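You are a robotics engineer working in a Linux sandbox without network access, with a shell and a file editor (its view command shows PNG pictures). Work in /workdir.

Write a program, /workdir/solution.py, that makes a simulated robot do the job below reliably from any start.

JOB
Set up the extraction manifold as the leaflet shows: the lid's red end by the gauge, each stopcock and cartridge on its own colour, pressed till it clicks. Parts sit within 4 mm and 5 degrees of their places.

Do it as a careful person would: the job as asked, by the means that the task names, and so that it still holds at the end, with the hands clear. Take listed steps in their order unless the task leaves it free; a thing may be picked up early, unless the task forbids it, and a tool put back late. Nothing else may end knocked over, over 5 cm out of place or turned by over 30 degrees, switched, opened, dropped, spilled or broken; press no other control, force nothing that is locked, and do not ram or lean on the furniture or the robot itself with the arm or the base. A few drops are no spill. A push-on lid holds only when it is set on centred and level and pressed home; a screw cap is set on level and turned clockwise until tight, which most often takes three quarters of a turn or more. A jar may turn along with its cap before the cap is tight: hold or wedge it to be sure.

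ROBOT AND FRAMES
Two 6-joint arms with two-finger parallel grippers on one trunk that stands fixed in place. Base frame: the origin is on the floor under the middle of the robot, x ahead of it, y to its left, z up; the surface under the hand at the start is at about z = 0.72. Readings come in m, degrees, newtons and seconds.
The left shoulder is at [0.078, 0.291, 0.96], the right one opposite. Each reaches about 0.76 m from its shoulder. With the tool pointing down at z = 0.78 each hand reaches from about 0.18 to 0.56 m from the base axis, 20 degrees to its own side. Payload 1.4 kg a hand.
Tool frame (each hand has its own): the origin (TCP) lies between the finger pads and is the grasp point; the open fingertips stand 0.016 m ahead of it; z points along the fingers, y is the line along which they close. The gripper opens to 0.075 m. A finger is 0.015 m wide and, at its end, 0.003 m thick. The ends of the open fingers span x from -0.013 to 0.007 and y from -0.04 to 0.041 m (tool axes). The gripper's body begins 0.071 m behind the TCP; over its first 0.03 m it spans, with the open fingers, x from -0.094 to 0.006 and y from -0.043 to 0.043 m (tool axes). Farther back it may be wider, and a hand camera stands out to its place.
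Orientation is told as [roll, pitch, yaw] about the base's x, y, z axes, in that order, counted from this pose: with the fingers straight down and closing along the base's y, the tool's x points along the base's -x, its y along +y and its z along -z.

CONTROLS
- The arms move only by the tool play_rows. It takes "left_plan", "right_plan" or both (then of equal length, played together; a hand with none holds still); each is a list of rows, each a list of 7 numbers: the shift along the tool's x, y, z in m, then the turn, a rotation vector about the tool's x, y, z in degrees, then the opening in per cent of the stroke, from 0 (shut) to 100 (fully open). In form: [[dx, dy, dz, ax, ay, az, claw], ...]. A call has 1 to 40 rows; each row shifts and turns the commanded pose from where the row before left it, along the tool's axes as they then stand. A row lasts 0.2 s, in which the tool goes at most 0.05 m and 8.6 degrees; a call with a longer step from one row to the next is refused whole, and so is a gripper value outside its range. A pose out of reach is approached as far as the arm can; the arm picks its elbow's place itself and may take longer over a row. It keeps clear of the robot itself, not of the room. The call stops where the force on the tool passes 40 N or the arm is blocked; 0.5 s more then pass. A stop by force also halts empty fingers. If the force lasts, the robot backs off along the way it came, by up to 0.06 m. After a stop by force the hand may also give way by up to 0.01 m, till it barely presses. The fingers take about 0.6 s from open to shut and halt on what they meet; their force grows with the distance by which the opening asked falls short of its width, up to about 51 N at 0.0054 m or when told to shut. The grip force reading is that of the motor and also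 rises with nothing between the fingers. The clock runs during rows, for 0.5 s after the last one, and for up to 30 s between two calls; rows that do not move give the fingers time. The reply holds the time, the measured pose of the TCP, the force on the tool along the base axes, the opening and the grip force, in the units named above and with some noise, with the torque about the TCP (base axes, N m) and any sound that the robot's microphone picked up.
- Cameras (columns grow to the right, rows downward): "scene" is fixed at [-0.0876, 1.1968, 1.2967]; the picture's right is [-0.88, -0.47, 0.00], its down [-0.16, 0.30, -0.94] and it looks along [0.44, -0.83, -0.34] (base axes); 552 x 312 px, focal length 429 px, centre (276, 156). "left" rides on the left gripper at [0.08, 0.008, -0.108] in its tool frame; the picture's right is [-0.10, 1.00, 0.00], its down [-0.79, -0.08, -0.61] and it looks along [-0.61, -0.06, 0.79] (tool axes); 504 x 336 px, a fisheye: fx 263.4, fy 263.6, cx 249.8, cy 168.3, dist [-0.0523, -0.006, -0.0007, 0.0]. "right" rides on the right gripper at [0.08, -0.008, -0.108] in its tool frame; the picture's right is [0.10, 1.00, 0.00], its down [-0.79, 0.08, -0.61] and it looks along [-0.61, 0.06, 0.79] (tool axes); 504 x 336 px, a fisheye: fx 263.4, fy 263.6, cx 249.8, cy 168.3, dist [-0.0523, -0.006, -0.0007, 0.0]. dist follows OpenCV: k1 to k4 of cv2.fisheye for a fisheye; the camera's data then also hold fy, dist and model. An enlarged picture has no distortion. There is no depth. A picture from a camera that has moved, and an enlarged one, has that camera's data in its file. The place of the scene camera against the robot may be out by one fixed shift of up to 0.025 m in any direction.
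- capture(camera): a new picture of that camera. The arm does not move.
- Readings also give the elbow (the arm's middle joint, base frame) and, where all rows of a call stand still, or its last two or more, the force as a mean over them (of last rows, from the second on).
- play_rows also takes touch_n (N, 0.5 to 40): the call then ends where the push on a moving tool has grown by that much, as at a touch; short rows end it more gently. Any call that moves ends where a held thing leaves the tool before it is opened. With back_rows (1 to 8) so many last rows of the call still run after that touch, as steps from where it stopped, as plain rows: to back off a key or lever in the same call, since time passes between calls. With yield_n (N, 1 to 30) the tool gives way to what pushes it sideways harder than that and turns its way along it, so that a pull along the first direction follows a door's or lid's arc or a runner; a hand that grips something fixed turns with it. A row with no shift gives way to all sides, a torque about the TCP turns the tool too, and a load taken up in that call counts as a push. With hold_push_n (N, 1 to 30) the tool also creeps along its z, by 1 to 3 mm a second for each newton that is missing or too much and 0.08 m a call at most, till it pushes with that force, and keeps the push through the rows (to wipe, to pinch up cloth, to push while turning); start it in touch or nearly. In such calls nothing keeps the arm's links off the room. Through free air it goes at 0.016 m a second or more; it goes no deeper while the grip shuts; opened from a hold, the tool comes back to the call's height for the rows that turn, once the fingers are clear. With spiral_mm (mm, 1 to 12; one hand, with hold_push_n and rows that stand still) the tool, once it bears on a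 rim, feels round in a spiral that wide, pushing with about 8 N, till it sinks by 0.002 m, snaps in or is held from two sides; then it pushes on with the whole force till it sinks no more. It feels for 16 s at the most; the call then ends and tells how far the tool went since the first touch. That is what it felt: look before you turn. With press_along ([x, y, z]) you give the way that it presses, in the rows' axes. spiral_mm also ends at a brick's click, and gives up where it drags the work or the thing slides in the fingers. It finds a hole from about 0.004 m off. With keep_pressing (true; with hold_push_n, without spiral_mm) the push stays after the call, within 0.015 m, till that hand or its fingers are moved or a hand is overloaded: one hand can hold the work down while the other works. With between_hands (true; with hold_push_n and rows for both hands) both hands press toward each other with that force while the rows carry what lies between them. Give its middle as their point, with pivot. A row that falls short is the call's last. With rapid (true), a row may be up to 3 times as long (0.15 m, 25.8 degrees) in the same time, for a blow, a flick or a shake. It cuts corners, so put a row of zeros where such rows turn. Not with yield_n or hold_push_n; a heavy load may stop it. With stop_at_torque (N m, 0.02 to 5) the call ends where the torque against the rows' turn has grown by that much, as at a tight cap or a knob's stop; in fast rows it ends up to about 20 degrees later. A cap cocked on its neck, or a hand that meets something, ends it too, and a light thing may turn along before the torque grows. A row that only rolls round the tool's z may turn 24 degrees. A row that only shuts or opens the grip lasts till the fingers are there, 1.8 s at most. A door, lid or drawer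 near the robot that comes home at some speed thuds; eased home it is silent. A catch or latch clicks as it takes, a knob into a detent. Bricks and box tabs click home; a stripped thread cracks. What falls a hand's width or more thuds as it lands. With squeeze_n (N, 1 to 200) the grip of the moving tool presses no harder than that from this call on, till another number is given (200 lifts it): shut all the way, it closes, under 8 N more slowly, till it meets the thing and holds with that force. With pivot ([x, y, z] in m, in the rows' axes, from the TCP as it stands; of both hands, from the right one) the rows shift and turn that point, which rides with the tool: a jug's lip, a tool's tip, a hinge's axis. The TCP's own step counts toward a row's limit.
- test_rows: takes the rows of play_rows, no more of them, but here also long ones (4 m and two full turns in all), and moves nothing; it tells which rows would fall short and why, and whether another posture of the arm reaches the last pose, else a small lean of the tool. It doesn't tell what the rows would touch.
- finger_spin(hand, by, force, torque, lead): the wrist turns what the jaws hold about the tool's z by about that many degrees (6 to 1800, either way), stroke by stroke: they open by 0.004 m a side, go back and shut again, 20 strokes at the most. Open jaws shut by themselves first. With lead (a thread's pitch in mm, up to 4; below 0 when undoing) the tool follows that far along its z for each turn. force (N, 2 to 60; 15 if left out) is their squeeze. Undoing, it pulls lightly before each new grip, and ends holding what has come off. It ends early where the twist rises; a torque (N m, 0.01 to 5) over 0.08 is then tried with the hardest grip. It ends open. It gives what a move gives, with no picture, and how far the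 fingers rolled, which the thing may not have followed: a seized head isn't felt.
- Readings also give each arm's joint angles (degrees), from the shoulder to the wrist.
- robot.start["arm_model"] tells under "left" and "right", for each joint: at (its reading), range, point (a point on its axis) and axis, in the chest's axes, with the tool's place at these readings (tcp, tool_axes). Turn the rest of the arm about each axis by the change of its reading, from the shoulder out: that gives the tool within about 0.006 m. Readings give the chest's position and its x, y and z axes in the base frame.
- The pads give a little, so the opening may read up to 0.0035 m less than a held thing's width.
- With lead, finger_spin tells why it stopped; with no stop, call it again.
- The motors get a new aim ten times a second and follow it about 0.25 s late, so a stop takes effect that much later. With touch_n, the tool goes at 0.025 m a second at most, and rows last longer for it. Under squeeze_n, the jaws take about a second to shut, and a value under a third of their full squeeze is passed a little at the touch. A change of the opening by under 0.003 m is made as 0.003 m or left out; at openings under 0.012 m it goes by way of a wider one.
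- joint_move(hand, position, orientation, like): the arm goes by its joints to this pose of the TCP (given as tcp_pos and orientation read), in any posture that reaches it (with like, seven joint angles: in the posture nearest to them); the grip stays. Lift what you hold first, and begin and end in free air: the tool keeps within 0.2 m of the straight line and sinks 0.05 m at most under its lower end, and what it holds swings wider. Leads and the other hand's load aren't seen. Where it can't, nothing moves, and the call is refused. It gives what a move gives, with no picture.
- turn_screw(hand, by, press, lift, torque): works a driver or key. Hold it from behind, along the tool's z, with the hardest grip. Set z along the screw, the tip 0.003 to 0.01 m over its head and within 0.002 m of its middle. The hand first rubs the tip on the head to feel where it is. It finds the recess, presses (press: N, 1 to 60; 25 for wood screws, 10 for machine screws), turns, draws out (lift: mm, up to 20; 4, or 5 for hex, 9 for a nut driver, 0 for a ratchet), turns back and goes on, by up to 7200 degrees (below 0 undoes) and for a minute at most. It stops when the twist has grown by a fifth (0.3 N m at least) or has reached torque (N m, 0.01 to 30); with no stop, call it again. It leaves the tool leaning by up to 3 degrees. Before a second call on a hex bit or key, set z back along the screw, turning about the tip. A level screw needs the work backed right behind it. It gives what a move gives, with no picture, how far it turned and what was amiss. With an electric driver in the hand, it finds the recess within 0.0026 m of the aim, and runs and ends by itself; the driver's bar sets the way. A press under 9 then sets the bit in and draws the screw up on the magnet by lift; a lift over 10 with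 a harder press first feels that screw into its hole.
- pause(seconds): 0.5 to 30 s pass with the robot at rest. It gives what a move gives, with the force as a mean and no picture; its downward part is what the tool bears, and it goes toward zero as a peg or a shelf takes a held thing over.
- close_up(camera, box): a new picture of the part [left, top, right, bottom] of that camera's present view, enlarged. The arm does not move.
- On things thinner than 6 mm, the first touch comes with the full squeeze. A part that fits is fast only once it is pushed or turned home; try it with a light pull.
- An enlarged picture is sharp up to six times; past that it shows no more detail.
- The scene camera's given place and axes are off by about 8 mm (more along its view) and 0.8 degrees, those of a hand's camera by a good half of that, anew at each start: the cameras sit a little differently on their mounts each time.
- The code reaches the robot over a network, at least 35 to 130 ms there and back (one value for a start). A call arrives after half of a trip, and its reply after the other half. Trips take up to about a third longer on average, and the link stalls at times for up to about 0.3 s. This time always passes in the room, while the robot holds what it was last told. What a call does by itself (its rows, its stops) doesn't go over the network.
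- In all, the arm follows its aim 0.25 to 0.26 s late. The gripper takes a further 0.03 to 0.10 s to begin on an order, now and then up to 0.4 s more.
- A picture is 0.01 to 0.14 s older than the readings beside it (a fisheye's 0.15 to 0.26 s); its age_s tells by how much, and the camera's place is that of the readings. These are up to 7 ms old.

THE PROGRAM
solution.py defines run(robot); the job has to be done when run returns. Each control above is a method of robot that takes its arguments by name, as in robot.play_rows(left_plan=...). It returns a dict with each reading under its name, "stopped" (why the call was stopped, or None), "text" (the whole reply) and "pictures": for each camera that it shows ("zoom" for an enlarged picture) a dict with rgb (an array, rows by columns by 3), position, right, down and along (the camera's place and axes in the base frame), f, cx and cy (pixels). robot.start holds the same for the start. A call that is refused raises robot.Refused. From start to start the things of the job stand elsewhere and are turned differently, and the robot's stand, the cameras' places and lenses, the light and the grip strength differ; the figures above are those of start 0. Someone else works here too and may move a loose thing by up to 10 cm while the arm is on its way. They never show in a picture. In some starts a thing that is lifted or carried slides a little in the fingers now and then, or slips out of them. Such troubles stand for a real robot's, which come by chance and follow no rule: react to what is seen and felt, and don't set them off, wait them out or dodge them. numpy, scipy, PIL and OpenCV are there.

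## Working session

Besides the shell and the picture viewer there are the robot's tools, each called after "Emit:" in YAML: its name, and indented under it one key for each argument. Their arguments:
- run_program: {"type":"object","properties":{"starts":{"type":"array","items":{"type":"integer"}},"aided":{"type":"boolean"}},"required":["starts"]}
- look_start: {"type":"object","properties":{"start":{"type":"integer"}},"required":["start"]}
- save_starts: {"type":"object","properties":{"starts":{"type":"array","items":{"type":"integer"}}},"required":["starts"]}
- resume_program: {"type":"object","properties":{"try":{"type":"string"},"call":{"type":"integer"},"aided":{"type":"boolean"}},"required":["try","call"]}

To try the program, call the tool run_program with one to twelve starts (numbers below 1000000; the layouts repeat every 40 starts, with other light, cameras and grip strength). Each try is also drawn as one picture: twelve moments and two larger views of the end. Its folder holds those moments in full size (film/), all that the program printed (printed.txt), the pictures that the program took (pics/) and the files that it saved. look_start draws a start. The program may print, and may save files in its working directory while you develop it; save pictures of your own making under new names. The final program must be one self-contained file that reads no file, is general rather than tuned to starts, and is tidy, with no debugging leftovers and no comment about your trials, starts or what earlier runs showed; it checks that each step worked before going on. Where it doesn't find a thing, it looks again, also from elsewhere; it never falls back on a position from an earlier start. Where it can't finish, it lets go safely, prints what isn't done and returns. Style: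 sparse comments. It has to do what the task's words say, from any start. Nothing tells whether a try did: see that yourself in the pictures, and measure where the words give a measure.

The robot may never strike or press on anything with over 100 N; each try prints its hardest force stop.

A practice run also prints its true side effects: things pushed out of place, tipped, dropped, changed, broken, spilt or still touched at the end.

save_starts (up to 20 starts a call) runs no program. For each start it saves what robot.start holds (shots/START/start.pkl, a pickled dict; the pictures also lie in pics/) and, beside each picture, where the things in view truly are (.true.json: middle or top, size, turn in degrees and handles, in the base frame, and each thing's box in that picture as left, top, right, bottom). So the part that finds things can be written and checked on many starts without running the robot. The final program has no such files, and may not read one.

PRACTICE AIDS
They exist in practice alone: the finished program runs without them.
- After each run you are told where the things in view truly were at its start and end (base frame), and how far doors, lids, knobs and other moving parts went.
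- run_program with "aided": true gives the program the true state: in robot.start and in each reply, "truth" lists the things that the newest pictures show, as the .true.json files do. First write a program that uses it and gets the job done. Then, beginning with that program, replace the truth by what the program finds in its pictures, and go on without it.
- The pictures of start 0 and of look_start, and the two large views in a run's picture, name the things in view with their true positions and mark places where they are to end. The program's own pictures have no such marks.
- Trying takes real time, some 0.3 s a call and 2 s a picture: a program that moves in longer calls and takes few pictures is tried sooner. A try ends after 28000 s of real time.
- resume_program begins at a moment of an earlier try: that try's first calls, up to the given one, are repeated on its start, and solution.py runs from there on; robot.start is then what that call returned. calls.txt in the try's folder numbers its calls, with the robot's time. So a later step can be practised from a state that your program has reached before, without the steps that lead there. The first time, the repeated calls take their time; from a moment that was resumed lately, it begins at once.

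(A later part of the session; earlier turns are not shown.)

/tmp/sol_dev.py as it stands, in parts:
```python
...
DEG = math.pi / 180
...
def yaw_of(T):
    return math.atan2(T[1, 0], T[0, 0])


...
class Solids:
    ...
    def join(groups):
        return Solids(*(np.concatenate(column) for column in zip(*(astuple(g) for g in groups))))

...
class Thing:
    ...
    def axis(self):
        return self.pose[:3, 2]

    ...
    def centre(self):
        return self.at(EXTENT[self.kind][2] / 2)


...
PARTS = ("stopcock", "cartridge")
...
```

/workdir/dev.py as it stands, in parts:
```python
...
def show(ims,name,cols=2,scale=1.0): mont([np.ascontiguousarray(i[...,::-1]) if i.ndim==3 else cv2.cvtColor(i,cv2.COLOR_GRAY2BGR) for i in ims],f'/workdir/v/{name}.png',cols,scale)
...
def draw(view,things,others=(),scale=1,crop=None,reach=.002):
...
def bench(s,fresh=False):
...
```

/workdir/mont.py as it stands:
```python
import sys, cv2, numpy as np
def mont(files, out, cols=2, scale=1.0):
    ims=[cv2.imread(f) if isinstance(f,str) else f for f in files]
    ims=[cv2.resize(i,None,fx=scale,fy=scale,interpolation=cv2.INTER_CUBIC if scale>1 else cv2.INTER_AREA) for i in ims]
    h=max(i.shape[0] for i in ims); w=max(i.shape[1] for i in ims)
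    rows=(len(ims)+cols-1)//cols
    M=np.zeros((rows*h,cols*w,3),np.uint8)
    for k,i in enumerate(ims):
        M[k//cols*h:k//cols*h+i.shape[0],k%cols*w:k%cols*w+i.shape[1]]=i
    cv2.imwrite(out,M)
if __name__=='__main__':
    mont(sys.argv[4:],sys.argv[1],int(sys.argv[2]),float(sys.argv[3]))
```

```bash
cd /workdir; cat src/40_fit.py src/50_find.py
```

```text
# ------------------------------------------------------- fitting shapes to pictures

@dataclass(eq=False)
class Thing:
    kind: str
    pose: np.ndarray
    colour: int = UNKNOWN

    @property
    def shape(self):
        return SHAPES[self.kind]

    @property
    def solids(self):
        own = self.shape.solids
        return replace(own, pose=self.pose @ own.pose, paint=np.where(own.paint == OWN, self.colour, own.paint))

    @property
    def hull(self):
        return replace(HULLS[self.kind], pose=self.pose @ HULLS[self.kind].pose)

    @property
    def axis(self):
        return self.pose[:3, 2]

    def at(self, z=0.0, x=0.0, y=0.0):
        return apply(self.pose, [x, y, z])

    @property
    def centre(self):
        return self.at(EXTENT[self.kind][2] / 2)


class Outline:
    """The edges of a thing that a view should show, and the steps in colour found across them."""

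    def __init__(self, thing, view, others, reach):
        shape, own = thing.shape, thing.solids
        here, onward = shape.edges(apply(inv(thing.pose), view.eye))
        P = own.points(shape.k, here)
        pixels = view.project(P)
        along = view.project(own.points(shape.k, onward)) - pixels
        keep = np.flatnonzero((shape.lot < norm(along) / 5) & view.sees(pixels))
        P, pixels, k = P[keep], pixels[keep], shape.k[keep]
        normal = unit(along[keep] @ [[0, 1], [-1, 0]])

        scene = Solids.join([own] + [t.solids for t in others])
        rays, on_glass = view.rays(np.r_[pixels - normal, pixels + normal]), np.tile(own.paint[k] == GLASS, 2)
        depth, hit, face = (a.reshape(2, -1) for a in scene.cast(view.eye, rays, on_glass))
        flip = (hit[1] == k) & (hit[0] != k)
        normal[flip] *= -1
        depth, hit, face = (np.where(flip, a[::-1], a) for a in (depth, hit, face))
        distance = norm(P - view.eye)
        shown = (hit[0] == k) & ((hit[1] != k) | (face[0] != face[1])) & (depth[1] > distance - 0.003 - 3 * distance / view.lens.f[0])
        paint = np.where(hit >= 0, scene.paint[hit], UNKNOWN)
        alike = paint[0] == paint[1]
        shown &= ~alike | (((face[0] != face[1]) | own.mark[k] | (depth[1] > distance + 0.004)) & (paint[0] != GLASS))

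        self.view, self.k, self.here = view, k[shown], here[keep][shown]
        self.points = apply(inv(thing.pose), P[shown])
        self.pixels, self.normal, self.paint = pixels[shown], normal[shown], paint[:, shown]
        self.scale = view.lens.f[0] / norm(thing.centre - view.eye)
        if len(self.k):
            self._find_steps(int(np.clip(reach * self.scale, 3, 45)) + 3)

    def _find_steps(self, span):
        self.ticks = np.arange(-span, span + 1.0)
        line = self.pixels[:, None] + self.ticks[:, None] * self.normal[:, None]
        aside = self.normal[:, None] @ [[0, 1], [-1, 0]]
        rgb = sum(sample(self.view.balanced, line + s * aside) for s in (-1, 0, 1)) / 3
        slope = norm(rgb[:, 2:] - rgb[:, :-2])
        before, peak, after = slope[:, :-2], slope[:, 1:-1], slope[:, 2:]
        hsv, seen = hsv_of(rgb), self.view.sees(line)
        inner, outer = self.paint[:, :, None]
        inside, outside = hsv[:, :-4], hsv[:, 4:]
        suits = likeness(np.where(inner == GLASS, UNKNOWN, inner), inside) * likeness(outer, outside)
        coloured = (inner >= 0) & (inner < WHITE) | (inner == GLASS) | (inner == BRASS)
        suits *= 1 - 0.9 * (coloured & (inner != outer)) * likeness(inner, outside)
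        suits *= (inside[..., 2] < outside[..., 2]) | ~np.isin(inner, (DARK, AMBER, GLASS)) | np.isin(outer, (DARK, AMBER))
        tops = (peak > before) & (peak >= after) & seen[:, :-4] & seen[:, 4:]
        self.strength = tops * (0.03 + suits) * peak ** 2 / (peak ** 2 + 0.1 ** 2)
        self.places = self.ticks[2:-2] + np.clip((after - before) / (4 * peak - 2 * (after + before) + 1e-9), -0.5, 0.5)

    def misses(self, place, shift, blur):
        """Per edge point: pixels to the likeliest step, its weight, and the point in the base frame."""
        P = apply(place, self.points)
        now = ((self.view.project(P) + shift - self.pixels) * self.normal).sum(1)
        miss = self.places - now[:, None]
        score = self.strength / (1 + (miss / blur) ** 2) ** 2
        best = np.arange(len(P)), score.argmax(1)
        return miss[best], score[best], P


def spread_matrix(shift, spin, frame=np.eye(3)):
    """The information in a guess of a pose that is good to these shifts and turns along the frame's axes."""
    B = np.kron(np.eye(2), frame)
    return B @ np.diag(np.r_[np.ones(3) * shift, np.ones(3) * spin] ** -2.0) @ B.T


@dataclass
class Fit:
    thing: Thing
    quality: float
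    count: int
    cov: np.ndarray


def fit(thing, views, others, prior, reach, slack=0.001):
    """Moves a copy of the thing till its edges lie on those in the views. The last view is taken as exact."""
    guess, thing = thing, replace(thing)
    shifts = np.zeros((len(views), 2))
    give = [(slack * v.lens.f[0] if v is not views[-1] or len(views) > 3 else 1e-4) ** -2 for v in views]
    for near in (reach, reach / 2.5, reach / 6):
        outlines = [Outline(thing, v, others, 1.5 * near) for v in views]
        for blur in near * np.array([1, 0.8, 0.6, 0.45]):
            off = np.r_[thing.centre - guess.centre, rotvec(thing.pose[:3, :3] @ guess.pose[:3, :3].T)]
            H, g, extras, scores = prior.copy(), -prior @ off, [], [np.zeros(0)]
            for i, o in enumerate(outlines):
                if not len(o.k):
                    continue
                width = max(blur * o.scale, 1.2)
                miss, score, P = o.misses(thing.pose, shifts[i], width)
                scores.append(o.misses(thing.pose, shifts[i], 2 + 0.00015 * o.scale)[1])
                move = np.einsum("ni,nij->nj", o.normal, o.view.lens.slope(o.view.local(P))) @ o.view.pose[:3, :3].T
                J = np.hstack([move, cross(P - thing.centre, move), o.normal])
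                weight = score / (0.7 * width)
                A, b = J.T @ (J * weight[:, None]), J.T @ (miss * weight)
                own = np.linalg.inv(A[6:, 6:] + give[i] * np.eye(2))
                b[6:] -= give[i] * shifts[i]
                H += A[:6, :6] - A[:6, 6:] @ own @ A[6:, :6]
                g += b[:6] - A[:6, 6:] @ own @ b[6:]
                extras.append((i, own @ b[6:], own @ A[6:, :6]))
            step = np.linalg.solve(H, g)
            for i, free, bound in extras:
                shifts[i] += free - bound @ step
            thing.pose = shifted(turned(thing.pose, step[3:], thing.centre), step[:3])
    scores = np.concatenate(scores)
    return Fit(thing, scores.sum() / (len(scores) + 5), len(scores), np.linalg.inv(H))
# ---------------------------------------------------------------- finding things

BENCH = ((0.2, -0.66), (0.82, 0.76))
CELL = 0.003
LIGHT, SHADE, PIT, HULL, BRIGHT = range(20, 25)
RESTING = spread_matrix((0.02, 0.02, 0.001), (0.001, 0.001, 0.2))


def spots(cue, z, size, xs, ys=(0,), weight=1.0):
    return [((cue, z, size), x, y, weight / len(xs) / len(ys)) for x in xs for y in ys]


# What gives each big thing away from above: its body (cue, height, weight), and its spots.
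SIGNS = {
    "lid": (LIGHT, 15, 1, [s for colour, x in enumerate(row(35)) for s in spots(colour, 32, 15, [x], weight=0.3)]),
    "carrier": (LIGHT, 4, 1, spots(PIT, 67, 14, row(35), weight=2)),
    "vial rack": (SHADE, 30, 1, spots(PIT, 92, 14, row(40), weight=2)),
    "tank": (HULL, 0, 1, spots(PIT, 4, 13, (-104, 104), (-35, 35), 2)),
    "stopcock rack": (SHADE, 18, 1.5, spots(PIT, 18, 7, row(40), weight=4)),
    "cartridge rack": (SHADE, 25, 1, spots(PIT, 30, 13, row(40), weight=2) + spots(BRIGHT, 56, 8, row(40), weight=0.8)),
}


def slid(image, x, y):
    """The map as it is that far off, in millimetres."""
    move = np.array([[1, 0, -x / CELL / 1000], [0, 1, -y / CELL / 1000]])
    return cv2.warpAffine(image, move, image.shape[::-1], flags=cv2.INTER_NEAREST, borderMode=cv2.BORDER_REPLICATE)


class Overhead:
    """Maps of level planes, as the views show them on average."""

    def __init__(self, views, region):
        self.views, self.planes, self.maps = views, {}, {}
        self.xy = np.stack(np.meshgrid(*(a + CELL * np.arange((b - a) // (4 * CELL) * 4) for a, b in zip(*region))), -1)

    def plane(self, height):
        if height not in self.planes:
            coarse = cv2.resize(self.xy, None, fx=0.25, fy=0.25)
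            P = np.dstack([coarse, np.full(coarse.shape[:2], TABLE + height / 1000)])
            self.planes[height] = []
            for v in self.views:
                away = norm(P - v.eye)
                weight = np.clip(1.3 - away / 0.6, 0, 1) ** 2 * (v.eye[2] - P[..., 2] > 0.35 * away)
                fine = cv2.resize(np.dstack([v.project(P), weight]).astype(np.float32), None, fx=4, fy=4)
                where = v.sees(fine[..., :2]) & (fine[..., 2] > 0)
                if where.any():
                    self.planes[height].append((where, fine[where, 2], hsv_of(sample(v.balanced, fine[where, :2]))))
        return self.planes[height]

    def map(self, cue, height, size=3):
        key = cue, height, size
        if key not in self.maps:
            self.maps[key] = self._map(*key)
        return self.maps[key]

    def _map(self, cue, height, size):
        if cue == PIT:
            light = self.map(LIGHT, height)
            rim = np.min([slid(light, *size * heading(a)[:2]) for a in np.arange(0, 360, 30) * DEG], 0)
            return cv2.dilate(np.clip(rim - self.map(LIGHT, height, size // 2), 0, 0.4), np.ones((2 + size // 10,) * 2))
        if size > 3:
            return cv2.GaussianBlur(self.map(cue, height), (0, 0), size / 3000 / CELL)
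        if cue == HULL:
            return self.map(GLASS, 4) * self.map(GLASS, 110)
        if cue == BRIGHT:
            return np.max([self.map(colour, height) for colour in range(6)], 0)
        if cue == SHADE:
            return np.clip(-self.map(LIGHT, height), 0, 0.4)
        total, weights = np.zeros((2,) + self.xy.shape[:2], np.float32)
        for where, weight, hsv in self.plane(height):
            total[where] += weight * (np.minimum(hsv[:, 2] * (1 - hsv[:, 1] / 2), 1.5) - 1 if cue == LIGHT else likeness(cue, hsv))
            weights[where] += weight
        return total / (weights + 0.03)

    def peaks(self, score, least):
        tops = (score == cv2.dilate(score, np.ones((7, 7)))) & (score > least)
        return [(s, *xy) for s, xy in zip(score[tops], self.xy[tops])]

    def search(self, kind, count, others):
        """The likeliest places and turns of a big thing, clear of the others."""
        free, found = (self.xy[..., 0] > 0.255).astype(np.float32), []
        cue, height, weight, marks = SIGNS[kind]
        length, width = 1000 * EXTENT[kind][:2]
        body, along = self.map(cue, height, 10), row(length / 6)
        for other in others:
            local = abs((self.xy - other.pose[:2, 3]) @ other.pose[:2, :2])
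            free[(local < np.array(EXTENT[other.kind][:2]) / 2 + 0.008).all(-1)] = 0
        for yaw in np.arange(0, 360 if kind == "lid" else 180, 2) * DEG:
            R = turn(2, yaw)[:2, :2]

            def mean(image, xs, ys):
                return sum(slid(image, *R @ (x, y)) for x in xs for y in ys) / len(xs) / len(ys)

            sides = np.maximum(*(mean(body, along, [s * (width / 2 + 12)]) for s in (1, -1)))
            ends = mean(body, (-length / 2 - 12, length / 2 + 12), [0])
            score = weight * (mean(body, along, (12 - width / 2, width / 2 - 12)) - 0.7 * sides - 0.3 * ends)
            score += sum(share * mean(self.map(*key), [x], [y]) for key, x, y, share in marks)
            score *= mean(free, (-80, 0, 80), [0]) > 0.99
            found += [(*peak, yaw) for peak in self.peaks(score, max(0.6 * score.max(), 0.05))]
        best = []
        for s, x, y, yaw in sorted(found, reverse=True):
            if all(math.hypot(x - a, y - b) > 0.02 or abs(wrap(2 * (yaw - c))) > 0.5 for _, a, b, c in best):
                best.append((s, x, y, yaw))
                if len(best) == count:
                    break
        return [(s, flat(x, y, TABLE, yaw)) for s, x, y, yaw in best]


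def best_views(thing, views, count):
    """The views that show the thing largest and from above."""
    def worth(v):
        points = apply(thing.pose, np.array(list(product((-0.5, 0, 0.5), [0], (0, 1)))) * EXTENT[thing.kind])
        away = v.eye - thing.centre
        return v.sees(v.project(points)).mean() ** 2 * min(v.lens.f[0], 600) / norm(away) * max(unit(away)[2], 0) ** 0.5
    return [v for w, v in sorted(((worth(v), v) for v in views), key=lambda pair: pair[0])[-count:] if w > 50]


def best_fit(guesses, views, others, prior, reach, count=4):
    fits = [fit(g, best_views(g, views, count), others, prior(g), reach) for g in guesses]
    return max(fits, key=lambda f: f.quality, default=None)


def on_bench(thing):
    return spread_matrix((0.02, 0.02, 0.003), (0.002, 0.002, 0.2))


def upright(thing):
    return spread_matrix((0.003, 0.003, 0.001), (0.03, 0.03, 1))


def lying(thing):
    return spread_matrix((0.001, 0.01, 0.01), (0.3, 0.01, 0.6), frame_along(thing.axis, EZ))


def find_big(kind, overhead, others):
    guesses = [Thing(kind, place) for _, place in overhead.search(kind, 5 if "rack" in kind else 2, others)]
    found = best_fit(guesses, overhead.views, others, on_bench, 0.008, 6)
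    if found and kind == "tank":
        def gauge_light(tank):
            gauge = apply(tank.pose, GAUGE / 1000)
            return np.mean([sample(v.balanced, v.project(gauge)).mean() for v in overhead.views if v.sees(v.project(gauge))] + [1])
        tank = min(found.thing, replace(found.thing, pose=found.thing.pose @ flat(0, 0, 0, math.pi)), key=gauge_light)
        found = best_fit([tank], overhead.views, others, on_bench, 0.004, 8)
    return found


def laid(kind, colour, x, y, yaw, roll, floor):
    """A part on its side, with the middle of its colour at x and y."""
    middle, height, slope = LYING[kind]
    R = turn(2, yaw) @ turn(1, math.pi / 2 - slope) @ turn(2, roll + math.pi)
    return Thing(kind, pose(R, (x, y, floor + height) - R[:, 2] * middle), colour)


def find_lying(kinds, colour, overhead, others, floor=TABLE):
    """Fits of parts to the patches of this colour that no known thing accounts for."""
    patches = overhead.map(colour, round(1000 * (floor - TABLE)) + 9)
    found = []
    for _, x, y in sorted(overhead.peaks(cv2.GaussianBlur(patches, (0, 0), 2), 0.3), reverse=True)[:4]:
        near = (norm(overhead.xy - (x, y)) < 0.024) * np.maximum(patches - 0.25, 0)
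        points, weights = overhead.xy[near > 0], near[near > 0]
        x, y = np.average(points, 0, weights)
        long = np.linalg.eigh(np.cov(points.T, aweights=weights, ddof=0))[1][:, 1]
        guesses = [laid(kind, colour, x, y, math.atan2(long[1], long[0]) + flip, roll, floor) for kind in kinds
                   for flip in (0, math.pi) for roll in ((0.5, 2.6) if kind == "stopcock" else (0,))]
        found.append(best_fit(guesses, overhead.views, others, lying, 0.005, 3))
    return found


def find_standing(kind, colour, overhead, rack, others):
    patches = overhead.map(colour, round(1000 * (SEAT[kind] + LYING[kind][0])) + 4, 6)
    shown = {x: patches.flat[norm(overhead.xy - rack.at(x=x)[:2]).argmin()] for x in row(0.04)}
    guesses = [Thing(kind, rack.pose @ flat(x, 0, SEAT[kind], yaw), colour) for x in shown if shown[x] > 0.25
               for yaw in ((0, math.pi) if kind == "stopcock" else (0,))]
    return [best_fit(guesses, overhead.views, others, upright, 0.003)] if guesses else []
```

```bash
cd /workdir; cat src/60_space.py src/62_grips.py src/64_routes.py src/70_bench.py
```

```text
# ---------------------------------------------------------------- keeping clear

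def finger_back(z):
    return np.interp(-z, (-0.016, 0.037, 0.052), (-0.009, -0.052, -0.094))


def under_finger(points, margin=0.0):
    """Whether points in the tool frame lie within a finger's outline."""
    x, z = points[..., 0], points[..., 2]
    return (z < 0.016 + margin) & (x < 0.006 + margin) & (x > finger_back(z) - 1.3 * margin)


def hand_spheres():
    """Spheres that cover the shut hand, with a margin that grows away from the tips: x, y, z, radius, jaw."""
    spheres = []
    for z, count in (0.015, 3), (0.011, 3), (0.006, 4), (0, 4), (-0.008, 4), (-0.018, 4), (-0.03, 4), (-0.044, 4):
        r = np.interp(-z, (-0.015, 0.012, 0.052), (0.001, 0.0033, 0.011))
        spheres += [(x, jaw * r, z, 1.4 * r - 0.0004, jaw) for x in np.linspace(finger_back(z) + r, 0.006 - r, count) for jaw in (1, -1)]
    spheres += [(x, y, -0.068, 0.022, 0) for x in (-0.08, -0.056, -0.032, -0.008) for y in (-0.028, 0, 0.028)]
    spheres += [(-0.044, 0, z, 0.04, 0) for z in (-0.105, -0.135)]
    return np.array(spheres + [(0.02, 0, -0.118, 0.015, 0), (0.045, 0, -0.118, 0.015, 0), (0.08, 0, -0.112, 0.032, 0)])


HAND = hand_spheres()
LINKS = np.array([(0, 0, 1, 0.048), (0, 1, 0, 0.048), (0.25, 0.75, 0, 0.045), (0.5, 0.5, 0, 0.045), (0.8, 0.2, 0, 0.05)])
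BODY = Solids.join([box(DARK, 260, 760, 0, 1000, -10), box(DARK, 200, 300, 0, 1500, -60)])


def arm_spheres(arm, q, gap, load=np.zeros((0, 4))):
    """Centres and radii of spheres that cover the arm and its load, for a stack of postures."""
    origins, _, T = chain(arm.side, q)
    local = np.r_[HAND[:, :3], load[:, :3]] + np.r_[HAND[:, 4], 0 * load[:, 3]][:, None] * EY * np.reshape(gap, (-1, 1, 1)) / 2
    centres = np.concatenate([local @ T[:, :3, :3].transpose(0, 2, 1) + T[:, None, :3, 3], LINKS[:, :3] @ origins[:, 2:5]], 1)
    return apply(arm.base, centres), np.r_[HAND[:, 3], load[:, 3], LINKS[:, 3]]


def load_spheres(thing, grasp):
    """Spheres that cover a held thing, in the tool frame."""
    length, width, height = EXTENT[thing.kind]
    if thing.kind in LYING:
        points = [(0, 0, z, width / 2 + 0.002) for z in np.arange(width / 2, height, 0.01)]
    else:
        points = [(x, y, 0.012, 0.014) for x in np.linspace(-1, 1, 11) * (length / 2 - 0.01) for y in np.array([-1, 0, 1]) * (width / 2 - 0.01)]
    points = np.array(points)
    return np.c_[apply(inv(grasp), points[:, :3]), points[:, 3]]


def self_slack(arm, q):
    """How far the hand's camera stays from its own forearm."""
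    origins, _, T = chain(arm.side, q)
    camera = T[..., :3, 3] + T[..., :3, :3] @ HAND[-1, :3]
    return norm(LINKS[1:, :3] @ origins[..., 2:5, :] - camera[..., None, :]).min(-1) - 0.08


def reachable(arm, T):
    """Joint angles for tool poses, and a slack that is negative where they can't be used."""
    q, slack = arm.ik(T)
    return q, np.minimum(slack - 3 * DEG, 5 * self_slack(arm, q))


def posts_under(points):
    """Columns that stand in for whatever these landmarks are on."""
    tops = {}
    for x, y, z in 1000 * points:
        cell = round(x / 30), round(y / 30)
        tops[cell] = max(z, tops.get(cell, 0))
    return [tube(DARK, 24, 700, z + 10, x=30 * i, y=30 * j) for (i, j), z in tops.items()]


class Space:
    def __init__(self, groups):
        self.solids = Solids.join([BODY] + groups)

    def clearance(self, centres, radii, cap=0.02):
        """For each set of spheres, the least distance to a solid, up to the cap."""
        P = centres.reshape(-1, 3).astype(np.float32)
        r = np.tile(radii, len(centres)).astype(np.float32)
        low, high = (P - r[:, None] - cap).T.copy(), (P + r[:, None] + cap).T.copy()
        gaps = np.full(len(P), cap, np.float32)
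        for T, size, rounded in zip(self.solids.pose, self.solids.size, self.solids.round):
            size = np.array([size[:2].max(), size[:2].max(), size[2]]) if rounded else size
            least, most = T[:3, 3] - abs(T[:3, :3]) @ size, T[:3, 3] + abs(T[:3, :3]) @ size
            near = np.flatnonzero((low[2] < most[2]) & (low[0] < most[0]) & (high[0] > least[0]) & (low[1] < most[1]) & (high[1] > least[1]))
            if len(near):
                local = (P[near] - T[:3, 3]) @ T[:3, :3]
                out = np.c_[norm(local[:, :2]), abs(local[:, 2])] - size[1:] if rounded else abs(local) - size
                gaps[near] = np.minimum(gaps[near], norm(np.maximum(out, 0)) + np.minimum(out.max(1), 0) - r[near])
        return gaps.reshape(len(centres), -1).min(1)


def headroom(centres, radii):
    return (centres[..., 2] - radii).min(-1) - TABLE
# ---------------------------------------------------------------- choosing grips

TURNS = 48
TILTS = (-90, -75, -60, -50, -42, -30, -15, 0, 15, 30, 45, 55, 62, 70, 80, 90)
TIP_CORNERS = np.array([[0.0055, 0, 0.016], [-0.009, 0, 0.016]])
# Where a part may be pinched: the stretch of its axis, its width there, heights, depth of the axis in the fingers.
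PINCHES = {
    "vial": [((0, 92), 16, (72, 82), 6.8)],
    "stopcock": [((9, 41), 13, (29, 35, 37.5), 5.2)],
    "cartridge": [((12, 71), 15, (28, 42, 53), 7.2), ((71, 73), 21, (70,), 8.5)],
}
KNOBS = {
    "vial": np.zeros((0, 3)),
    "stopcock": np.array(list(product((-1.7, 1.7), (-12, -9), np.linspace(13, 27, 5)))) / 1000,
    "cartridge": np.array([0.0105 * heading(a) + 0.072 * EZ for a in np.arange(0, 360, 10) * DEG]),
}
SPINS = pose(turn(2, np.arange(TURNS) * 2 * math.pi / TURNS))


@dataclass
class Grips:
    """Tool poses in a thing's frame; those of a round part are each tried at all turns about its axis."""
    pose: np.ndarray
    width: np.ndarray
    cost: np.ndarray
    spins: np.ndarray


def tilt_of(grasp):
    return math.atan2(-grasp[2, 0], -grasp[2, 2])


def contact(kind, grasp, span):
    """How much of this stretch of the axis lies between the pads."""
    axis = np.arange(*span, 0.5)[:, None] * EZ / 1000
    return under_finger(apply(inv(grasp), axis), -0.001).sum() * 0.0005


def fouls(kind, grasps, width):
    """Whether the pads would meet a handle or a flange first."""
    back = inv(grasps)
    knobs = KNOBS[kind] @ np.swapaxes(back[..., :3, :3], -1, -2) + back[..., None, :3, 3]
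    return (under_finger(knobs, 0.0015) & (abs(knobs[..., 1]) > width[..., None] / 2 + 0.0002)).any(-1)


@cache
def grips_for(kind):
    if kind not in PINCHES:
        return bar_grips(kind)
    found = []
    for (span, width, heights, depth), tilt in product(PINCHES[kind], np.array(TILTS) * DEG):
        along = np.array([math.sin(tilt), 0, math.cos(tilt)])
        across = cross(along, EY) * (1 if tilt >= 0 else -1)
        pad = along * (along @ (-0.002, 0, 0.011)) + across * ((TIP_CORNERS @ across).max() - depth / 1000)
        R = turn(1, -tilt) @ DOWN
        for height in heights:
            grasp = pose(R, height / 1000 * EZ - R @ pad)
            length = contact(kind, grasp, span)
            if length >= min(0.0062, (span[1] - span[0]) / 1000):
                cost = max(0.012 - length, 0) * 80 + max(tilt - 45 * DEG, -0.7 * tilt, 0) * 1.2
                found.append((grasp, width / 1000, cost))
    return Grips(*map(np.array, zip(*found)), SPINS)


def bar_grips(kind):
    """Pinches across the carrier's top deck or the lid's bar."""
    width, depth, most = {"carrier": (0.032, 0.012, 27), "lid": (0.028, 0.0145, 20)}[kind]
    found = []
    for x, tilt, lean, side in product(np.arange(-1, 2) * 0.02, np.r_[-30:51:10, 55] * DEG, np.arange(-3, 4) * most / 3 * DEG, (0, math.pi)):
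        R = turn(0, lean) @ turn(2, side) @ turn(1, -tilt) @ DOWN
        tip = TIP_CORNERS.mean(0) - 0.005 * EZ
        lowest = ((TIP_CORNERS - tip) @ R[2]).min()
        if kind == "lid":
            lowest -= abs(math.sin(lean)) * (width / 2 + 0.005)
        place = (x, 0, EXTENT[kind][2] - depth - lowest) - R @ tip
        found.append((pose(R, place), width, (x / 0.025) ** 2 + abs(tilt) + (lean / (12 * DEG)) ** 2))
    return Grips(*map(np.array, zip(*found)), SPINS[:1])


@dataclass(eq=False)
class Station:
    """A place where a thing can rest, and how far it must rise to come clear."""
    pose: np.ndarray
    lift: float
    cost: float = 0.0
    free_turn: bool = True

    @property
    def upright(self):
        return self.pose[2, 2] > 0.7


def opening(kind, width, upright):
    """The least gap with which the fingers come and go."""
    return np.maximum(width, 0.021 * (upright and kind == "cartridge")) + (0.005 if kind in PINCHES else 0.008)


def visit_costs(arm, kind, grips, station, space, gap=None):
    """The cost of each grip, at each turn, on a thing at this station; infinite where it can't be had."""
    T = station.pose @ grips.spins @ grips.pose[:, None]
    gap = np.broadcast_to(opening(kind, grips.width, station.upright)[:, None] if gap is None else gap, T.shape[:2])
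    tips = T[..., 2, 3] + (T[..., 2, :3] @ TIP_CORNERS.T).min(-1) - abs(T[..., 2, 1]) * (gap / 2 + 0.002)
    which = np.flatnonzero((tips > TABLE + 0.0003) & (T[..., 2, 2] < 0.1))
    T, gap = T.reshape(-1, 4, 4)[which], gap.ravel()[which]
    q, slack = reachable(arm, T)
    above, spare = reachable(arm, shifted(T, station.lift * EZ))
    slack = np.minimum(slack, spare)
    costs = np.full(tips.size, np.inf)
    keep = (slack > 0) & (abs(above - q).max(-1, initial=0) < 1)
    if keep.any():
        centres, radii = arm_spheres(arm, q[keep], gap[keep])
        clear = np.minimum(space.clearance(centres, radii, 0.008), space.clearance(centres + 0.02 * EZ, radii, 0.008))
        cost = np.maximum(1 - slack[keep] / (8 * DEG), 0) ** 2 + 1.5 * np.exp(-np.maximum(clear, -0.01) / 0.002) + 0.15 * q[keep, 5] ** 2
        costs[which[keep]] = np.where((clear > -0.004) & (headroom(centres, radii) > 0), cost, np.inf)
    return costs.reshape(tips.shape)
# ------------------------------------------------- routes from a thing's place to its goal

RELAY = 3.0


@dataclass
class Leg:
    """One pick and one put."""
    cost: float
    arm: Arm
    grasp: np.ndarray
    width: float
    station: Station


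def squared(place):
    """A round part's pose without its turn about its axis, and that turn in steps."""
    R = frame_along(place[:3, 2], EX if place[2, 2] > 0.7 else EZ)
    return pose(R, place[:3, 3]), round(yaw_of(R.T @ place[:3, :3]) / (2 * math.pi) * TURNS)


def route(thing, lift, goals, relays, arms, space):
    """The first leg of the cheapest way to a goal; relays() gives places to set the thing down between."""
    kind, grips = thing.kind, grips_for(thing.kind)
    turns = len(grips.spins)
    here, roll = squared(thing.pose) if turns > 1 else (thing.pose, 0)
    own = grips.cost[:, None] + np.zeros(turns)
    if turns > 1:
        own += np.where(fouls(kind, grips.spins @ grips.pose[:, None], grips.width[:, None]), np.inf, 0)
    picks = [own + np.roll(visit_costs(arm, kind, grips, Station(here, lift), space), -roll, 1) for arm in arms]
    if not np.isfinite(picks).any():
        return None

    def table(station):
        return np.array([visit_costs(arm, kind, grips, station, space) for arm in arms])

    tables = [table(goal) for goal in goals]
    puts = [goal.cost + (t.min(-1, keepdims=True) + 0 * own.clip(0, 1) if goal.free_turn else t) for goal, t in zip(goals, tables)]
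    stations = list(goals)
    if np.min(np.array(puts) + picks) > np.min(picks) + RELAY + 1:
        stops = [(s, t) for s in relays() for t in [table(s)] if np.isfinite(t).any()]
        stations += [s for s, _ in stops]
        shift = (np.arange(turns) + np.arange(turns)[:, None]) % turns
        for _ in range(2):
            onward = own + np.min(puts, 0)
            puts = puts[:len(goals)]
            for station, t in stops:
                rolled = t[..., shift]
                value = (rolled + onward[:, :, None]).min((0, 1, 3))
                puts.append(RELAY + station.cost + (rolled + value[:, None]).min(2))
    total = np.array(puts) + picks
    s, a, g, f = np.unravel_index(total.argmin(), total.shape)
    if np.isfinite(total.min()):
        return Leg(total.min(), arms[a], grips.spins[f] @ grips.pose[g], grips.width[g], stations[s])
    return None


def free_spots(thing, space, count):
    """Places on the bench, well apart, where the thing could lie clear of everything."""
    spheres = load_spheres(thing, np.eye(4))
    grid = product(np.arange(0.29, 0.66, 0.025), np.arange(-0.35, 0.4, 0.025), np.arange(0, 360, 30) * DEG)
    if thing.kind in LYING:
        places = np.array([squared(laid(thing.kind, 0, *spot, 0, TABLE).pose)[0] for spot in grid])
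    else:
        places = np.array([flat(x, y, TABLE, yaw) for x, y, yaw in grid])
    centres = spheres[:, :3] @ places[:, :3, :3].transpose(0, 2, 1) + places[:, None, :3, 3]
    room = np.minimum(space.clearance(centres, spheres[:, 3], 0.035), centres[..., 0].min(1) - 0.245)
    middles = centres.mean(1)
    worth = np.where(room > 0.012, 6 * room - norm(middles[:, :2] - (0.35, 0)), -np.inf)
    spots = []
    for _ in range(count):
        best = worth.argmax()
        if np.isfinite(worth[best]):
            spots.append(Station(places[best], 0.025, 30 * (0.035 - room[best])))
            alike = (places[:, :3, :3] * places[best, :3, :3]).sum((1, 2)) > 2.9
            worth[alike & (norm(middles - middles[best]) < 0.07)] = -np.inf
    return spots
# ---------------------------------------------------------------- what the robot knows of the bench

SURVEY = np.array([
    (57, 48, 48, 80, 122, 31), (50, 20, 100, 45, 115, -10), (57, -10, 141, 19, 134, -69), (45, 25, 96, 60, 130, -107),
    (23, 18, 92, 54, 99, -104), (5, 0, 100, 72, 88, -15), (-29, -25, 145, 39, 60, 106), (-28, 6, 116, 37, 61, 108),
    (-41, 19, 99, 55, 55, 70), (-50, 0, 105, 68, 70, 0)]) * DEG
PARKED = np.array([-50, -22, 112, 75, 90, 0]) * DEG
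PARTS = ("stopcock", "cartridge")


class Bench:
    def __init__(self, robot):
        self.robot = robot
        self.arms = [Arm(robot, side) for side in SIDES]
        self.things, self.posts = [], []

    def the(self, kind, colour=UNKNOWN):
        return next((t for t in self.things if t.kind == kind and t.colour == colour), None)

    def others(self, *these):
        return [t for t in self.things if t not in these]

    def space(self, *without, arm=None):
        """All that is in the way but these things; given an arm, the other arm too."""
        groups = [t.hull for t in self.others(*without)] + self.posts
        for other in (a for a in self.arms if arm and a is not arm):
            centres, radii = arm_spheres(other, other.q[None], other.gap)
            big = radii > 0.03
            groups += [tube(DARK, r, z - r, z + r, x=x, y=y) for (x, y, z), r in zip(1000 * centres[0, big], 1000 * radii[big] + 20)]
            groups.append(solid(DARK, other.tool @ pose(None, (-0.04, 0, -0.035)), (65, 70, 60), False))
        return Space(groups)

    # -- pictures

    def picture(self, arm):
        return View(self.robot.capture(camera=arm.side)["pictures"][arm.side], arm)

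    def zoom(self, arm, points, margin):
        """An enlarged picture of these points and a margin round them."""
        local = apply(inv(arm.tool @ arm.mount), points)
        pixels = arm.lens.project(local)
        low, high = pixels.min(0), pixels.max(0)
        size = max((high - low).max() + 2 * margin * arm.lens.f[0] / norm(local).mean(), 84)
        if size > 260:
            return self.picture(arm)
        corner = np.clip((low + high - size) / 2, 0, arm.lens.size - size - 1)
        box = [int(v) for v in (*corner, *(corner + size))]
        return View(self.robot.close_up(camera=arm.side, box=box)["pictures"]["zoom"], arm)

    # -- the first look round

    def survey(self):
        views = [View(self.robot.start["pictures"][arm.side], arm) for arm in self.arms]
        for arm in self.arms:
            start = {name: self.robot.start[f"{arm.side}_{name}"] for name in ("tcp_pos", "orientation")}
            arm.read(self.robot.joint_move(hand=arm.side, position=start["tcp_pos"], orientation=start["orientation"]))
            arm.aim_pose = read_pose(self.robot.start, arm.side)
            arm.aim = ik(arm.side, arm.aim_pose)[0]
        for goals in zip(SURVEY, SURVEY[::-1]):
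            before = [arm.motor for arm in self.arms]
            play({arm: arm.rows(arm.aims_for(arm.joint_path(q) + [q] * 2)) for arm, q in zip(self.arms, goals)})
            for arm, motor in zip(self.arms, before):
                arm.learn((arm.motor - motor) * arm.way > 0.5 * DEG)
                views.append(self.picture(arm))
        self.interpret(views)

    def interpret(self, views):
        marks = calibrate(self.arms, views)
        for arm in self.arms:
            arm.cast = bench_cast([v for v in views if v.arm is arm])
        overhead = Overhead(views, BENCH)
        for kind in SIGNS:
            found = find_big(kind, overhead, self.things)
            if found and found.quality > 0.3:
                self.things.append(found.thing)
        for colour in range(6):
            fits = find_lying(PARTS, colour, overhead, self.things)
            for kind in PARTS:
                if self.the(kind + " rack"):
                    fits += find_standing(kind, colour, overhead, self.the(kind + " rack"), self.things)
                best = max((f for f in fits if f.thing.kind == kind and f.thing.centre[0] < 0.7), key=lambda f: f.quality, default=None)
                if best and best.quality > 0.35:
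                    self.things.append(best.thing)
        self.level(views, marks)
        rack = self.the("vial rack")
        self.things += [Thing("vial", rack.pose @ flat(x, 0, SEAT["vial"], 0)) for x in row(0.04) if rack]
        known = self.space()
        foreign = (known.clearance(marks[:, None], np.zeros(1), 0.03) > 0.025) & (marks[:, 2] > TABLE + 0.012)
        self.posts = posts_under(marks[foreign & (marks[:, 0] > 0.24) & (marks[:, 0] < 0.95) & (abs(marks[:, 1]) < 0.9) & (marks[:, 2] < 1.05)])

    def level(self, views, marks):
        """Turns the robot's frame so that what rests on the bench rests at its height."""
        feet = [t.at() for t in self.things if t.kind in SIGNS]
        for part in (t for t in self.things if t.axis[2] < 0.5):
            loose = spread_matrix((0.005, 0.01, 0.01), (0.3, 0.01, 0.6), frame_along(part.axis, EZ))
            part.pose = fit(part, best_views(part, views, 8), self.others(part), loose, 0.003).thing.pose
            feet += [part.at(LYING[part.kind][0]) - LYING[part.kind][1] * EZ] * 2
        middle = np.array([0.45, 0, TABLE])
        feet = np.array(feet).reshape(-1, 3) - middle
        X = np.c_[feet[:, :2], np.ones(len(feet))]
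        by_x, by_y, height = np.linalg.solve(X.T @ X + np.diag([0.01, 0.01, 0.1]), X.T @ feet[:, 2])
        change = shifted(turned(np.eye(4), (-by_y, by_x, 0), middle), -height * EZ)
        marks[:] = apply(change, marks)
        for arm in self.arms:
            arm.base = change @ arm.base
        for thing in self.things:
            thing.pose = rested(replace(thing, pose=change @ thing.pose))


def rested(thing):
    """The nearest pose in which the thing rests on the bench or stands in its rack."""
    if thing.kind in LYING and thing.axis[2] < 0.7:
        x, y, _ = thing.at(LYING[thing.kind][0])
        roll = yaw_of(frame_along(thing.axis, EZ).T @ thing.pose[:3, :3])
        return laid(thing.kind, thing.colour, x, y, math.atan2(thing.axis[1], thing.axis[0]), roll, TABLE).pose
    return flat(*thing.centre[:2], TABLE + SEAT.get(thing.kind, 0), yaw_of(thing.pose))
```

```bash
cd /workdir; cat dev.py t40.py t41.py
```

```text
import sys,glob,pickle,types,time,json
import numpy as np
np.set_printoptions(precision=3,suppress=True,linewidth=200)
def load(files=None):
    src=''.join(open(f).read()+'\n\n' for f in files or sorted(glob.glob('/workdir/src/[0-9]*.py')))
    open('/tmp/sol_dev.py','w').write(src)
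    sys.path.insert(0,'/tmp'); import sol_dev; return sol_dev
S=load(); globals().update({k:v for k,v in vars(S).items() if not k.startswith('__')})
from mont import mont
def survey(s,run='009'):
    log,start=pickle.load(open(f'/workdir/runs/{run}_start{s}/survey.pkl','rb'))
    robot=types.SimpleNamespace(start=start)
    A={sd:Arm(robot,sd) for sd in SIDES}
    V=[View(start['pictures'][sd],A[sd]) for sd in SIDES]
    for l in log:
        a=A[l['side']]; a.motor,a.way,a.gap=l['motor'],l['way'],l['gap']; V.append(View(l['pic'],a))
    return A,V
def show(ims,name,cols=2,scale=1.0): mont([np.ascontiguousarray(i[...,::-1]) if i.ndim==3 else cv2.cvtColor(i,cv2.COLOR_GRAY2BGR) for i in ims],f'/workdir/v/{name}.png',cols,scale)
def calibrated(s,run='009',extra=None):
    A,V=survey(s,run)
    Z=[]
    if extra:
        for l in pickle.load(open(f'/workdir/runs/{extra}_start{s}/log.pkl','rb')):
            a=A[l['side']]; a.read(l['r']); a.way=np.sign(l['qc']-a.motor)*0.7
            Z+=[View(z,a) for z in l['zooms']]; 
            V.append(View(l['pic'],a)); V[-1].zooms=Z[len(Z)-len(l['zooms']):]
    pts=calibrate(list(A.values()),V)
    for v in V:
        for z in getattr(v,'zooms',[]): z.place(v.q-v.motor-v.arm.wind(v.motor,v.way))
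    for a in A.values(): a.cast=bench_cast([v for v in V if v.arm is a])
    return (A,V,pts,Z) if extra else (A,V,pts)
def draw(view,things,others=(),scale=1,crop=None,reach=.002):
    im=cv2.resize(view.rgb,None,fx=scale,fy=scale,interpolation=cv2.INTER_CUBIC); allp=[]
    m=cv2.resize(view.mask,None,fx=scale,fy=scale,interpolation=cv2.INTER_NEAREST); cv2.drawContours(im,cv2.findContours(m,1,1)[0],-1,(0,120,255),1)
    for t in things:
        o=Outline(t,view,[x for x in list(others)+list(things) if x is not t],reach)
        if not len(o.k): continue
        miss,sc,P=o.misses(t.pose,0,2+.00015*o.scale); allp.append(o.pixels)
        for p,s in zip(o.pixels,sc):
            cv2.circle(im,np.round(((p+.5)*scale-.5)*8).astype(int),6,(0,255,255) if s>.3 else (255,0,255),-1,cv2.LINE_AA,3)
    if crop:
        if not allp: return None
        p=np.concatenate(allp)*scale; c=(p.min(0)+p.max(0))/2
        im=cv2.getRectSubPix(im,(crop,crop),tuple(np.round(c)))
    return im
def ortho(v,T,w,h,res):
    X,Y=np.meshgrid(np.arange(-w,w,res),np.arange(h,-h,-res)); return sample(v.rgb,v.project(apply(T,np.stack([X,Y,0*X],-1))))
def bench(s,fresh=False):
    import os
    f=f'/tmp/bench{s}.pkl'
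    A,V=survey(s); B=Bench.__new__(Bench); B.robot=None; B.arms=list(A.values()); B.things=[]; B.posts=[]
    if fresh or not os.path.exists(f):
        B.interpret(V); pickle.dump(([(t.kind,t.pose,t.colour) for t in B.things],B.posts,[(a.offset,a.mount,a.base,a.cast) for a in B.arms]),open(f,'wb'))
    th,B.posts,ar=pickle.load(open(f,'rb')); B.things=[Thing(*t) for t in th]
    for a,x in zip(B.arms,ar): a.offset,a.mount,a.base,a.cast=x
    for v in V: v.place()
    B.views=V
    return B
from t38 import *
def d(leg,goals):
    if not leg: return 'NONE'
    G=leg.grasp; st=leg.station
    w='goal%d'%goals.index(st) if st in goals else ('up' if st.upright else 'lie')+f'({st.pose[0,3]:.2f},{st.pose[1,3]:.2f},{st.pose[2,3]:.2f})'
    return f"{leg.cost:.1f} {leg.arm.side[0]} t{tilt_of(G)/DEG:.0f} l{np.arcsin(G[2,1])/DEG:.0f} {w}"
if __name__=='__main__':
  for s in range(12):
    A,th=world(s); arms=list(A.values()); t0=time.process_time(); o=f'{s} '; tank=th['tank']
    def space(t): return Space([x.hull for x in th.values() if x is not t])
    t=th['carrier']; goals=[Station(tank.pose@flat(0,0,.009+z,y),.118-z,100*z,False) for z in(0,.01,.02,.03) for y in(0,np.pi)]
    o+='carrier '+d(route(t,.02,goals,lambda:free_spots(t,space(t),40),arms,space(t)),goals); t.pose=goals[0].pose
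    t=th['lid']; goals=[Station(tank.pose@flat(0,0,.109,0),.025,0,False)]
    rim=[Station(tank.pose@flat(x,0,.118,y*DEG),.02,0.5) for x in(-.05,0,.05) for y in range(0,360,15) if 25<y%180<155]
    o+=' | lid '+d(route(t,.02,goals,lambda:rim+free_spots(t,space(t),40),arms,space(t)),goals); t.pose=goals[0].pose
    print(o,round(time.process_time()-t0,1))
from t40 import *
free=int(sys.argv[1])
for s in map(int,sys.argv[2:]):
    A,th=world(s); arms=list(A.values()); t0=time.process_time(); tank=th['tank']
    del th['carrier']; th['lid'].pose=tank.pose@flat(0,0,.109,0); lid=th['lid']
    def space(t): return Space([x.hull for x in th.values() if x is not t])
    print(s)
    for kind,z in(('stopcock',.023),('cartridge',.055)):
        o=''
        for c in range(6):
            t=th[kind,c]; rack=th[kind+' rack']; sp=space(t)
            goals=[Station(lid.pose@flat(row(.035)[c],0,z,0),.02,0,bool(free) or kind=='cartridge')]
            def relays():
                holes=[Station(squared(rack.pose@flat(x,0,SEAT[kind],0))[0],EXTENT[rack.kind][2],1) for x in row(.04)]
                return [h for h in holes if all(norm(x.at()-h.pose[:3,3])>.012 for x in th.values() if x is not t)]+free_spots(t,sp,36)
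            o+=('^' if t.axis[2]>.7 else '_')+d(route(t,.03,goals,relays,arms,sp),goals)+' | '
            t.pose=goals[0].pose
        print('  ',kind[0],o,round(time.process_time()-t0,1))
```

View /workdir/start0/pics/000_scene.png

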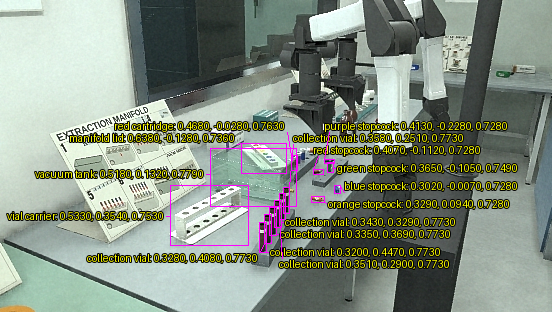

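```bash
cd /workdir; cat > t44.py <<'E'
from dev import *
B=bench(0)
ims=[draw(v,B.things,scale=1) for v in B.views[2:]]
show([ims[i] for i in (4,8,9,10,11,12)],'s0',3,1)
for s in range(12):
    B=bench(s)
    print(s,' '.join(f"{t.kind[:4]}{'' if t.colour<0 else t.colour}{'' if t.kind not in PARTS else '^' if t.axis[2]>.7 else '_'}({t.centre[0]:.2f},{t.centre[1]:.2f}"+(f",{yaw_of(t.pose)/DEG:.0f})" if t.kind not in PARTS else ')') for t in B.things if t.kind!='vial'),len(B.posts))
E
python3 t44.py; ls v | head -100; ls runs
```

```text
0 lid(0.63,-0.12,140) carr(0.52,0.35,83) vial(0.33,0.35,101) tank(0.52,0.14,1) stop(0.36,-0.12,90) cart(0.46,-0.09,91) stop0_(0.40,-0.11) cart0^(0.46,-0.03) stop1_(0.32,0.09) cart1_(0.49,-0.30) stop2_(0.38,-0.32) cart2^(0.46,0.01) stop3^(0.36,-0.10) cart3_(0.45,-0.30) stop4_(0.30,-0.01) cart4^(0.46,-0.11) stop5_(0.41,-0.23) cart5^(0.46,-0.07) 46
1 lid(0.68,-0.02,-91) carr(0.56,0.49,105) vial(0.41,0.46,72) tank(0.47,0.17,179) stop(0.38,-0.05,92) cart(0.48,-0.07,92) stop0_(0.29,-0.02) cart0^(0.48,-0.01) stop1_(0.30,0.12) cart1_(0.44,-0.14) stop2_(0.31,-0.07) cart2_(0.44,0.04) stop3_(0.33,-0.01) cart3_(0.40,-0.19) stop4_(0.30,0.07) cart4_(0.43,-0.09) stop5_(0.29,-0.16) cart5^(0.48,-0.05) 33
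2 lid(0.64,-0.19,-168) carr(0.54,0.44,88) vial(0.40,0.37,120) tank(0.42,0.14,175) stop(0.37,-0.13,90) cart(0.47,-0.14,87) stop0^(0.37,-0.15) cart0^(0.47,-0.09) stop1_(0.31,0.04) cart1_(0.50,-0.28) stop2_(0.33,-0.31) cart2_(0.52,-0.07) stop3_(0.30,-0.04) cart3_(0.43,-0.29) stop4^(0.37,-0.07) cart4^(0.47,-0.16) stop5_(0.32,-0.23) cart5^(0.47,-0.12) 56
3 lid(0.65,-0.08,-9) carr(0.56,0.51,89) vial(0.43,0.55,85) tank(0.44,0.22,161) stop(0.37,-0.03,89) cart(0.47,-0.05,89) stop0_(0.32,-0.04) cart0_(0.43,0.03) stop1_(0.34,0.10) cart1^(0.46,-0.11) stop2_(0.36,-0.19) cart2_(0.48,0.08) stop3_(0.40,-0.02) cart3_(0.48,-0.21) stop4_(0.31,0.02) cart4_(0.42,-0.09) stop5_(0.31,-0.14) cart5^(0.47,-0.03) 46
4 lid(0.65,-0.15,4) carr(0.54,0.47,76) vial(0.38,0.40,73) tank(0.45,0.14,177) stop(0.36,-0.12,90) cart(0.45,-0.14,90) stop0_(0.32,-0.20) cart0^(0.45,-0.08) stop1_(0.39,-0.06) cart1_(0.57,-0.27) stop2_(0.35,-0.30) cart2_(0.46,0.02) stop3_(0.38,0.02) cart3_(0.58,-0.31) stop4_(0.29,0.02) cart4^(0.45,-0.16) stop5^(0.36,-0.18) cart5_(0.41,-0.15) 50
5 lid(0.63,-0.17,-70) carr(0.59,0.52,103) vial(0.44,0.41,74) tank(0.48,0.19,-8) stop(0.37,-0.12,92) cart(0.48,-0.10,92) stop0_(0.33,-0.14) cart0_(0.42,-0.08) stop1_(0.33,0.06) cart1^(0.48,-0.16) stop2_(0.47,-0.30) cart2^(0.47,-0.00) stop3^(0.37,-0.10) cart3_(0.41,-0.27) stop4_(0.30,-0.03) cart4_(0.43,-0.15) stop5_(0.27,-0.19) cart5^(0.48,-0.08) 40
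6 lid(0.65,-0.21,-99) carr(0.58,0.39,97) vial(0.41,0.34,102) tank(0.54,0.10,90) stop(0.41,-0.18,90) cart(0.51,-0.18,93) stop0_(0.35,-0.19) cart0^(0.51,-0.12) stop1_(0.35,0.04) cart1^(0.51,-0.24) stop2_(0.34,-0.31) cart2^(0.50,-0.08) stop3^(0.41,-0.16) cart3_(0.43,-0.36) stop4^(0.41,-0.12) cart4_(0.47,-0.22) stop5_(0.39,-0.31) cart5_(0.44,-0.15) 30
7 lid(0.64,-0.11,-154) carr(0.54,0.44,85) vial(0.40,0.45,89) tank(0.44,0.23,2) stop(0.36,-0.11,91) cart(0.47,-0.10,91) stop0_(0.29,-0.14) cart0^(0.47,-0.04) stop1_(0.39,0.05) cart1^(0.47,-0.16) stop2_(0.33,-0.24) cart2^(0.47,0.00) stop3^(0.36,-0.09) cart3_(0.45,-0.24) stop4_(0.49,0.06) cart4^(0.47,-0.12) stop5^(0.36,-0.17) cart5_(0.41,-0.14) 37
8 lid(0.68,-0.39,-85) carr(0.55,0.32,15) vial(0.37,0.20,90) tank(0.57,-0.04,94) stop(0.40,-0.33,90) cart(0.49,-0.34,84) stop0_(0.35,-0.36) cart0^(0.50,-0.28) stop1_(0.37,-0.16) cart1^(0.49,-0.40) stop2^(0.40,-0.43) cart2_(0.46,-0.23) stop3_(0.36,-0.32) cart3_(0.42,-0.50) stop4_(0.33,-0.27) cart4_(0.53,-0.37) stop5_(0.35,-0.48) cart5_(0.46,-0.30) 59
9 lid(0.68,-0.36,92) carr(0.54,0.22,101) vial(0.29,0.21,88) tank(0.51,-0.05,-89) stop(0.36,-0.32,92) cart(0.46,-0.34,92) stop0_(0.33,-0.32) cart0_(0.51,-0.30) stop1_(0.33,-0.07) cart1_(0.42,-0.40) stop2_(0.39,-0.51) cart2_(0.50,-0.21) stop3_(0.40,-0.30) cart3_(0.51,-0.41) stop4_(0.40,-0.15) cart4^(0.46,-0.36) stop5^(0.37,-0.38) cart5_(0.52,-0.35) 39
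10 lid(0.61,-0.10,-53) carr(0.53,0.53,91) vial(0.40,0.54,79) tank(0.43,0.24,-174) stop(0.35,-0.03,90) cart(0.45,-0.05,90) stop0_(0.29,-0.08) cart0^(0.45,0.01) stop1_(0.29,0.12) cart1^(0.45,-0.11) stop2_(0.29,-0.16) cart2_(0.41,0.06) stop3_(0.30,-0.00) cart3_(0.39,-0.18) stop4^(0.35,0.03) cart4^(0.45,-0.07) stop5_(0.31,-0.08) cart5^(0.45,-0.03) 22
11 lid(0.63,-0.10,-111) carr(0.59,0.51,79) vial(0.37,0.45,63) tank(0.47,0.16,-180) stop(0.37,-0.02,90) cart(0.48,-0.03,90) stop0_(0.42,-0.02) cart0^(0.48,0.03) stop1^(0.37,0.08) cart1_(0.47,-0.20) stop2^(0.37,-0.08) cart2^(0.48,0.07) stop3_(0.28,-0.03) cart3_(0.45,-0.17) stop4_(0.29,0.09) cart4^(0.48,-0.05) stop5_(0.42,-0.11) cart5^(0.48,-0.01) 47
a.png
b.png
cartridge.png
d.png
f.png
m.png
o.png
s0.png
s_left.png
s_right.png
stopcock.png
vial.png
z.png
z2.png
z3.png
002_start1
003_start0
004_start0
005_start0
005_start1
005_start2
005_start3
006_start0
006_start1
006_start2
006_start3
007_start2
009_start0
009_start1
009_start10
009_start11
009_start2
009_start3
009_start4
009_start5
009_start6
009_start7
009_start8
009_start9
```

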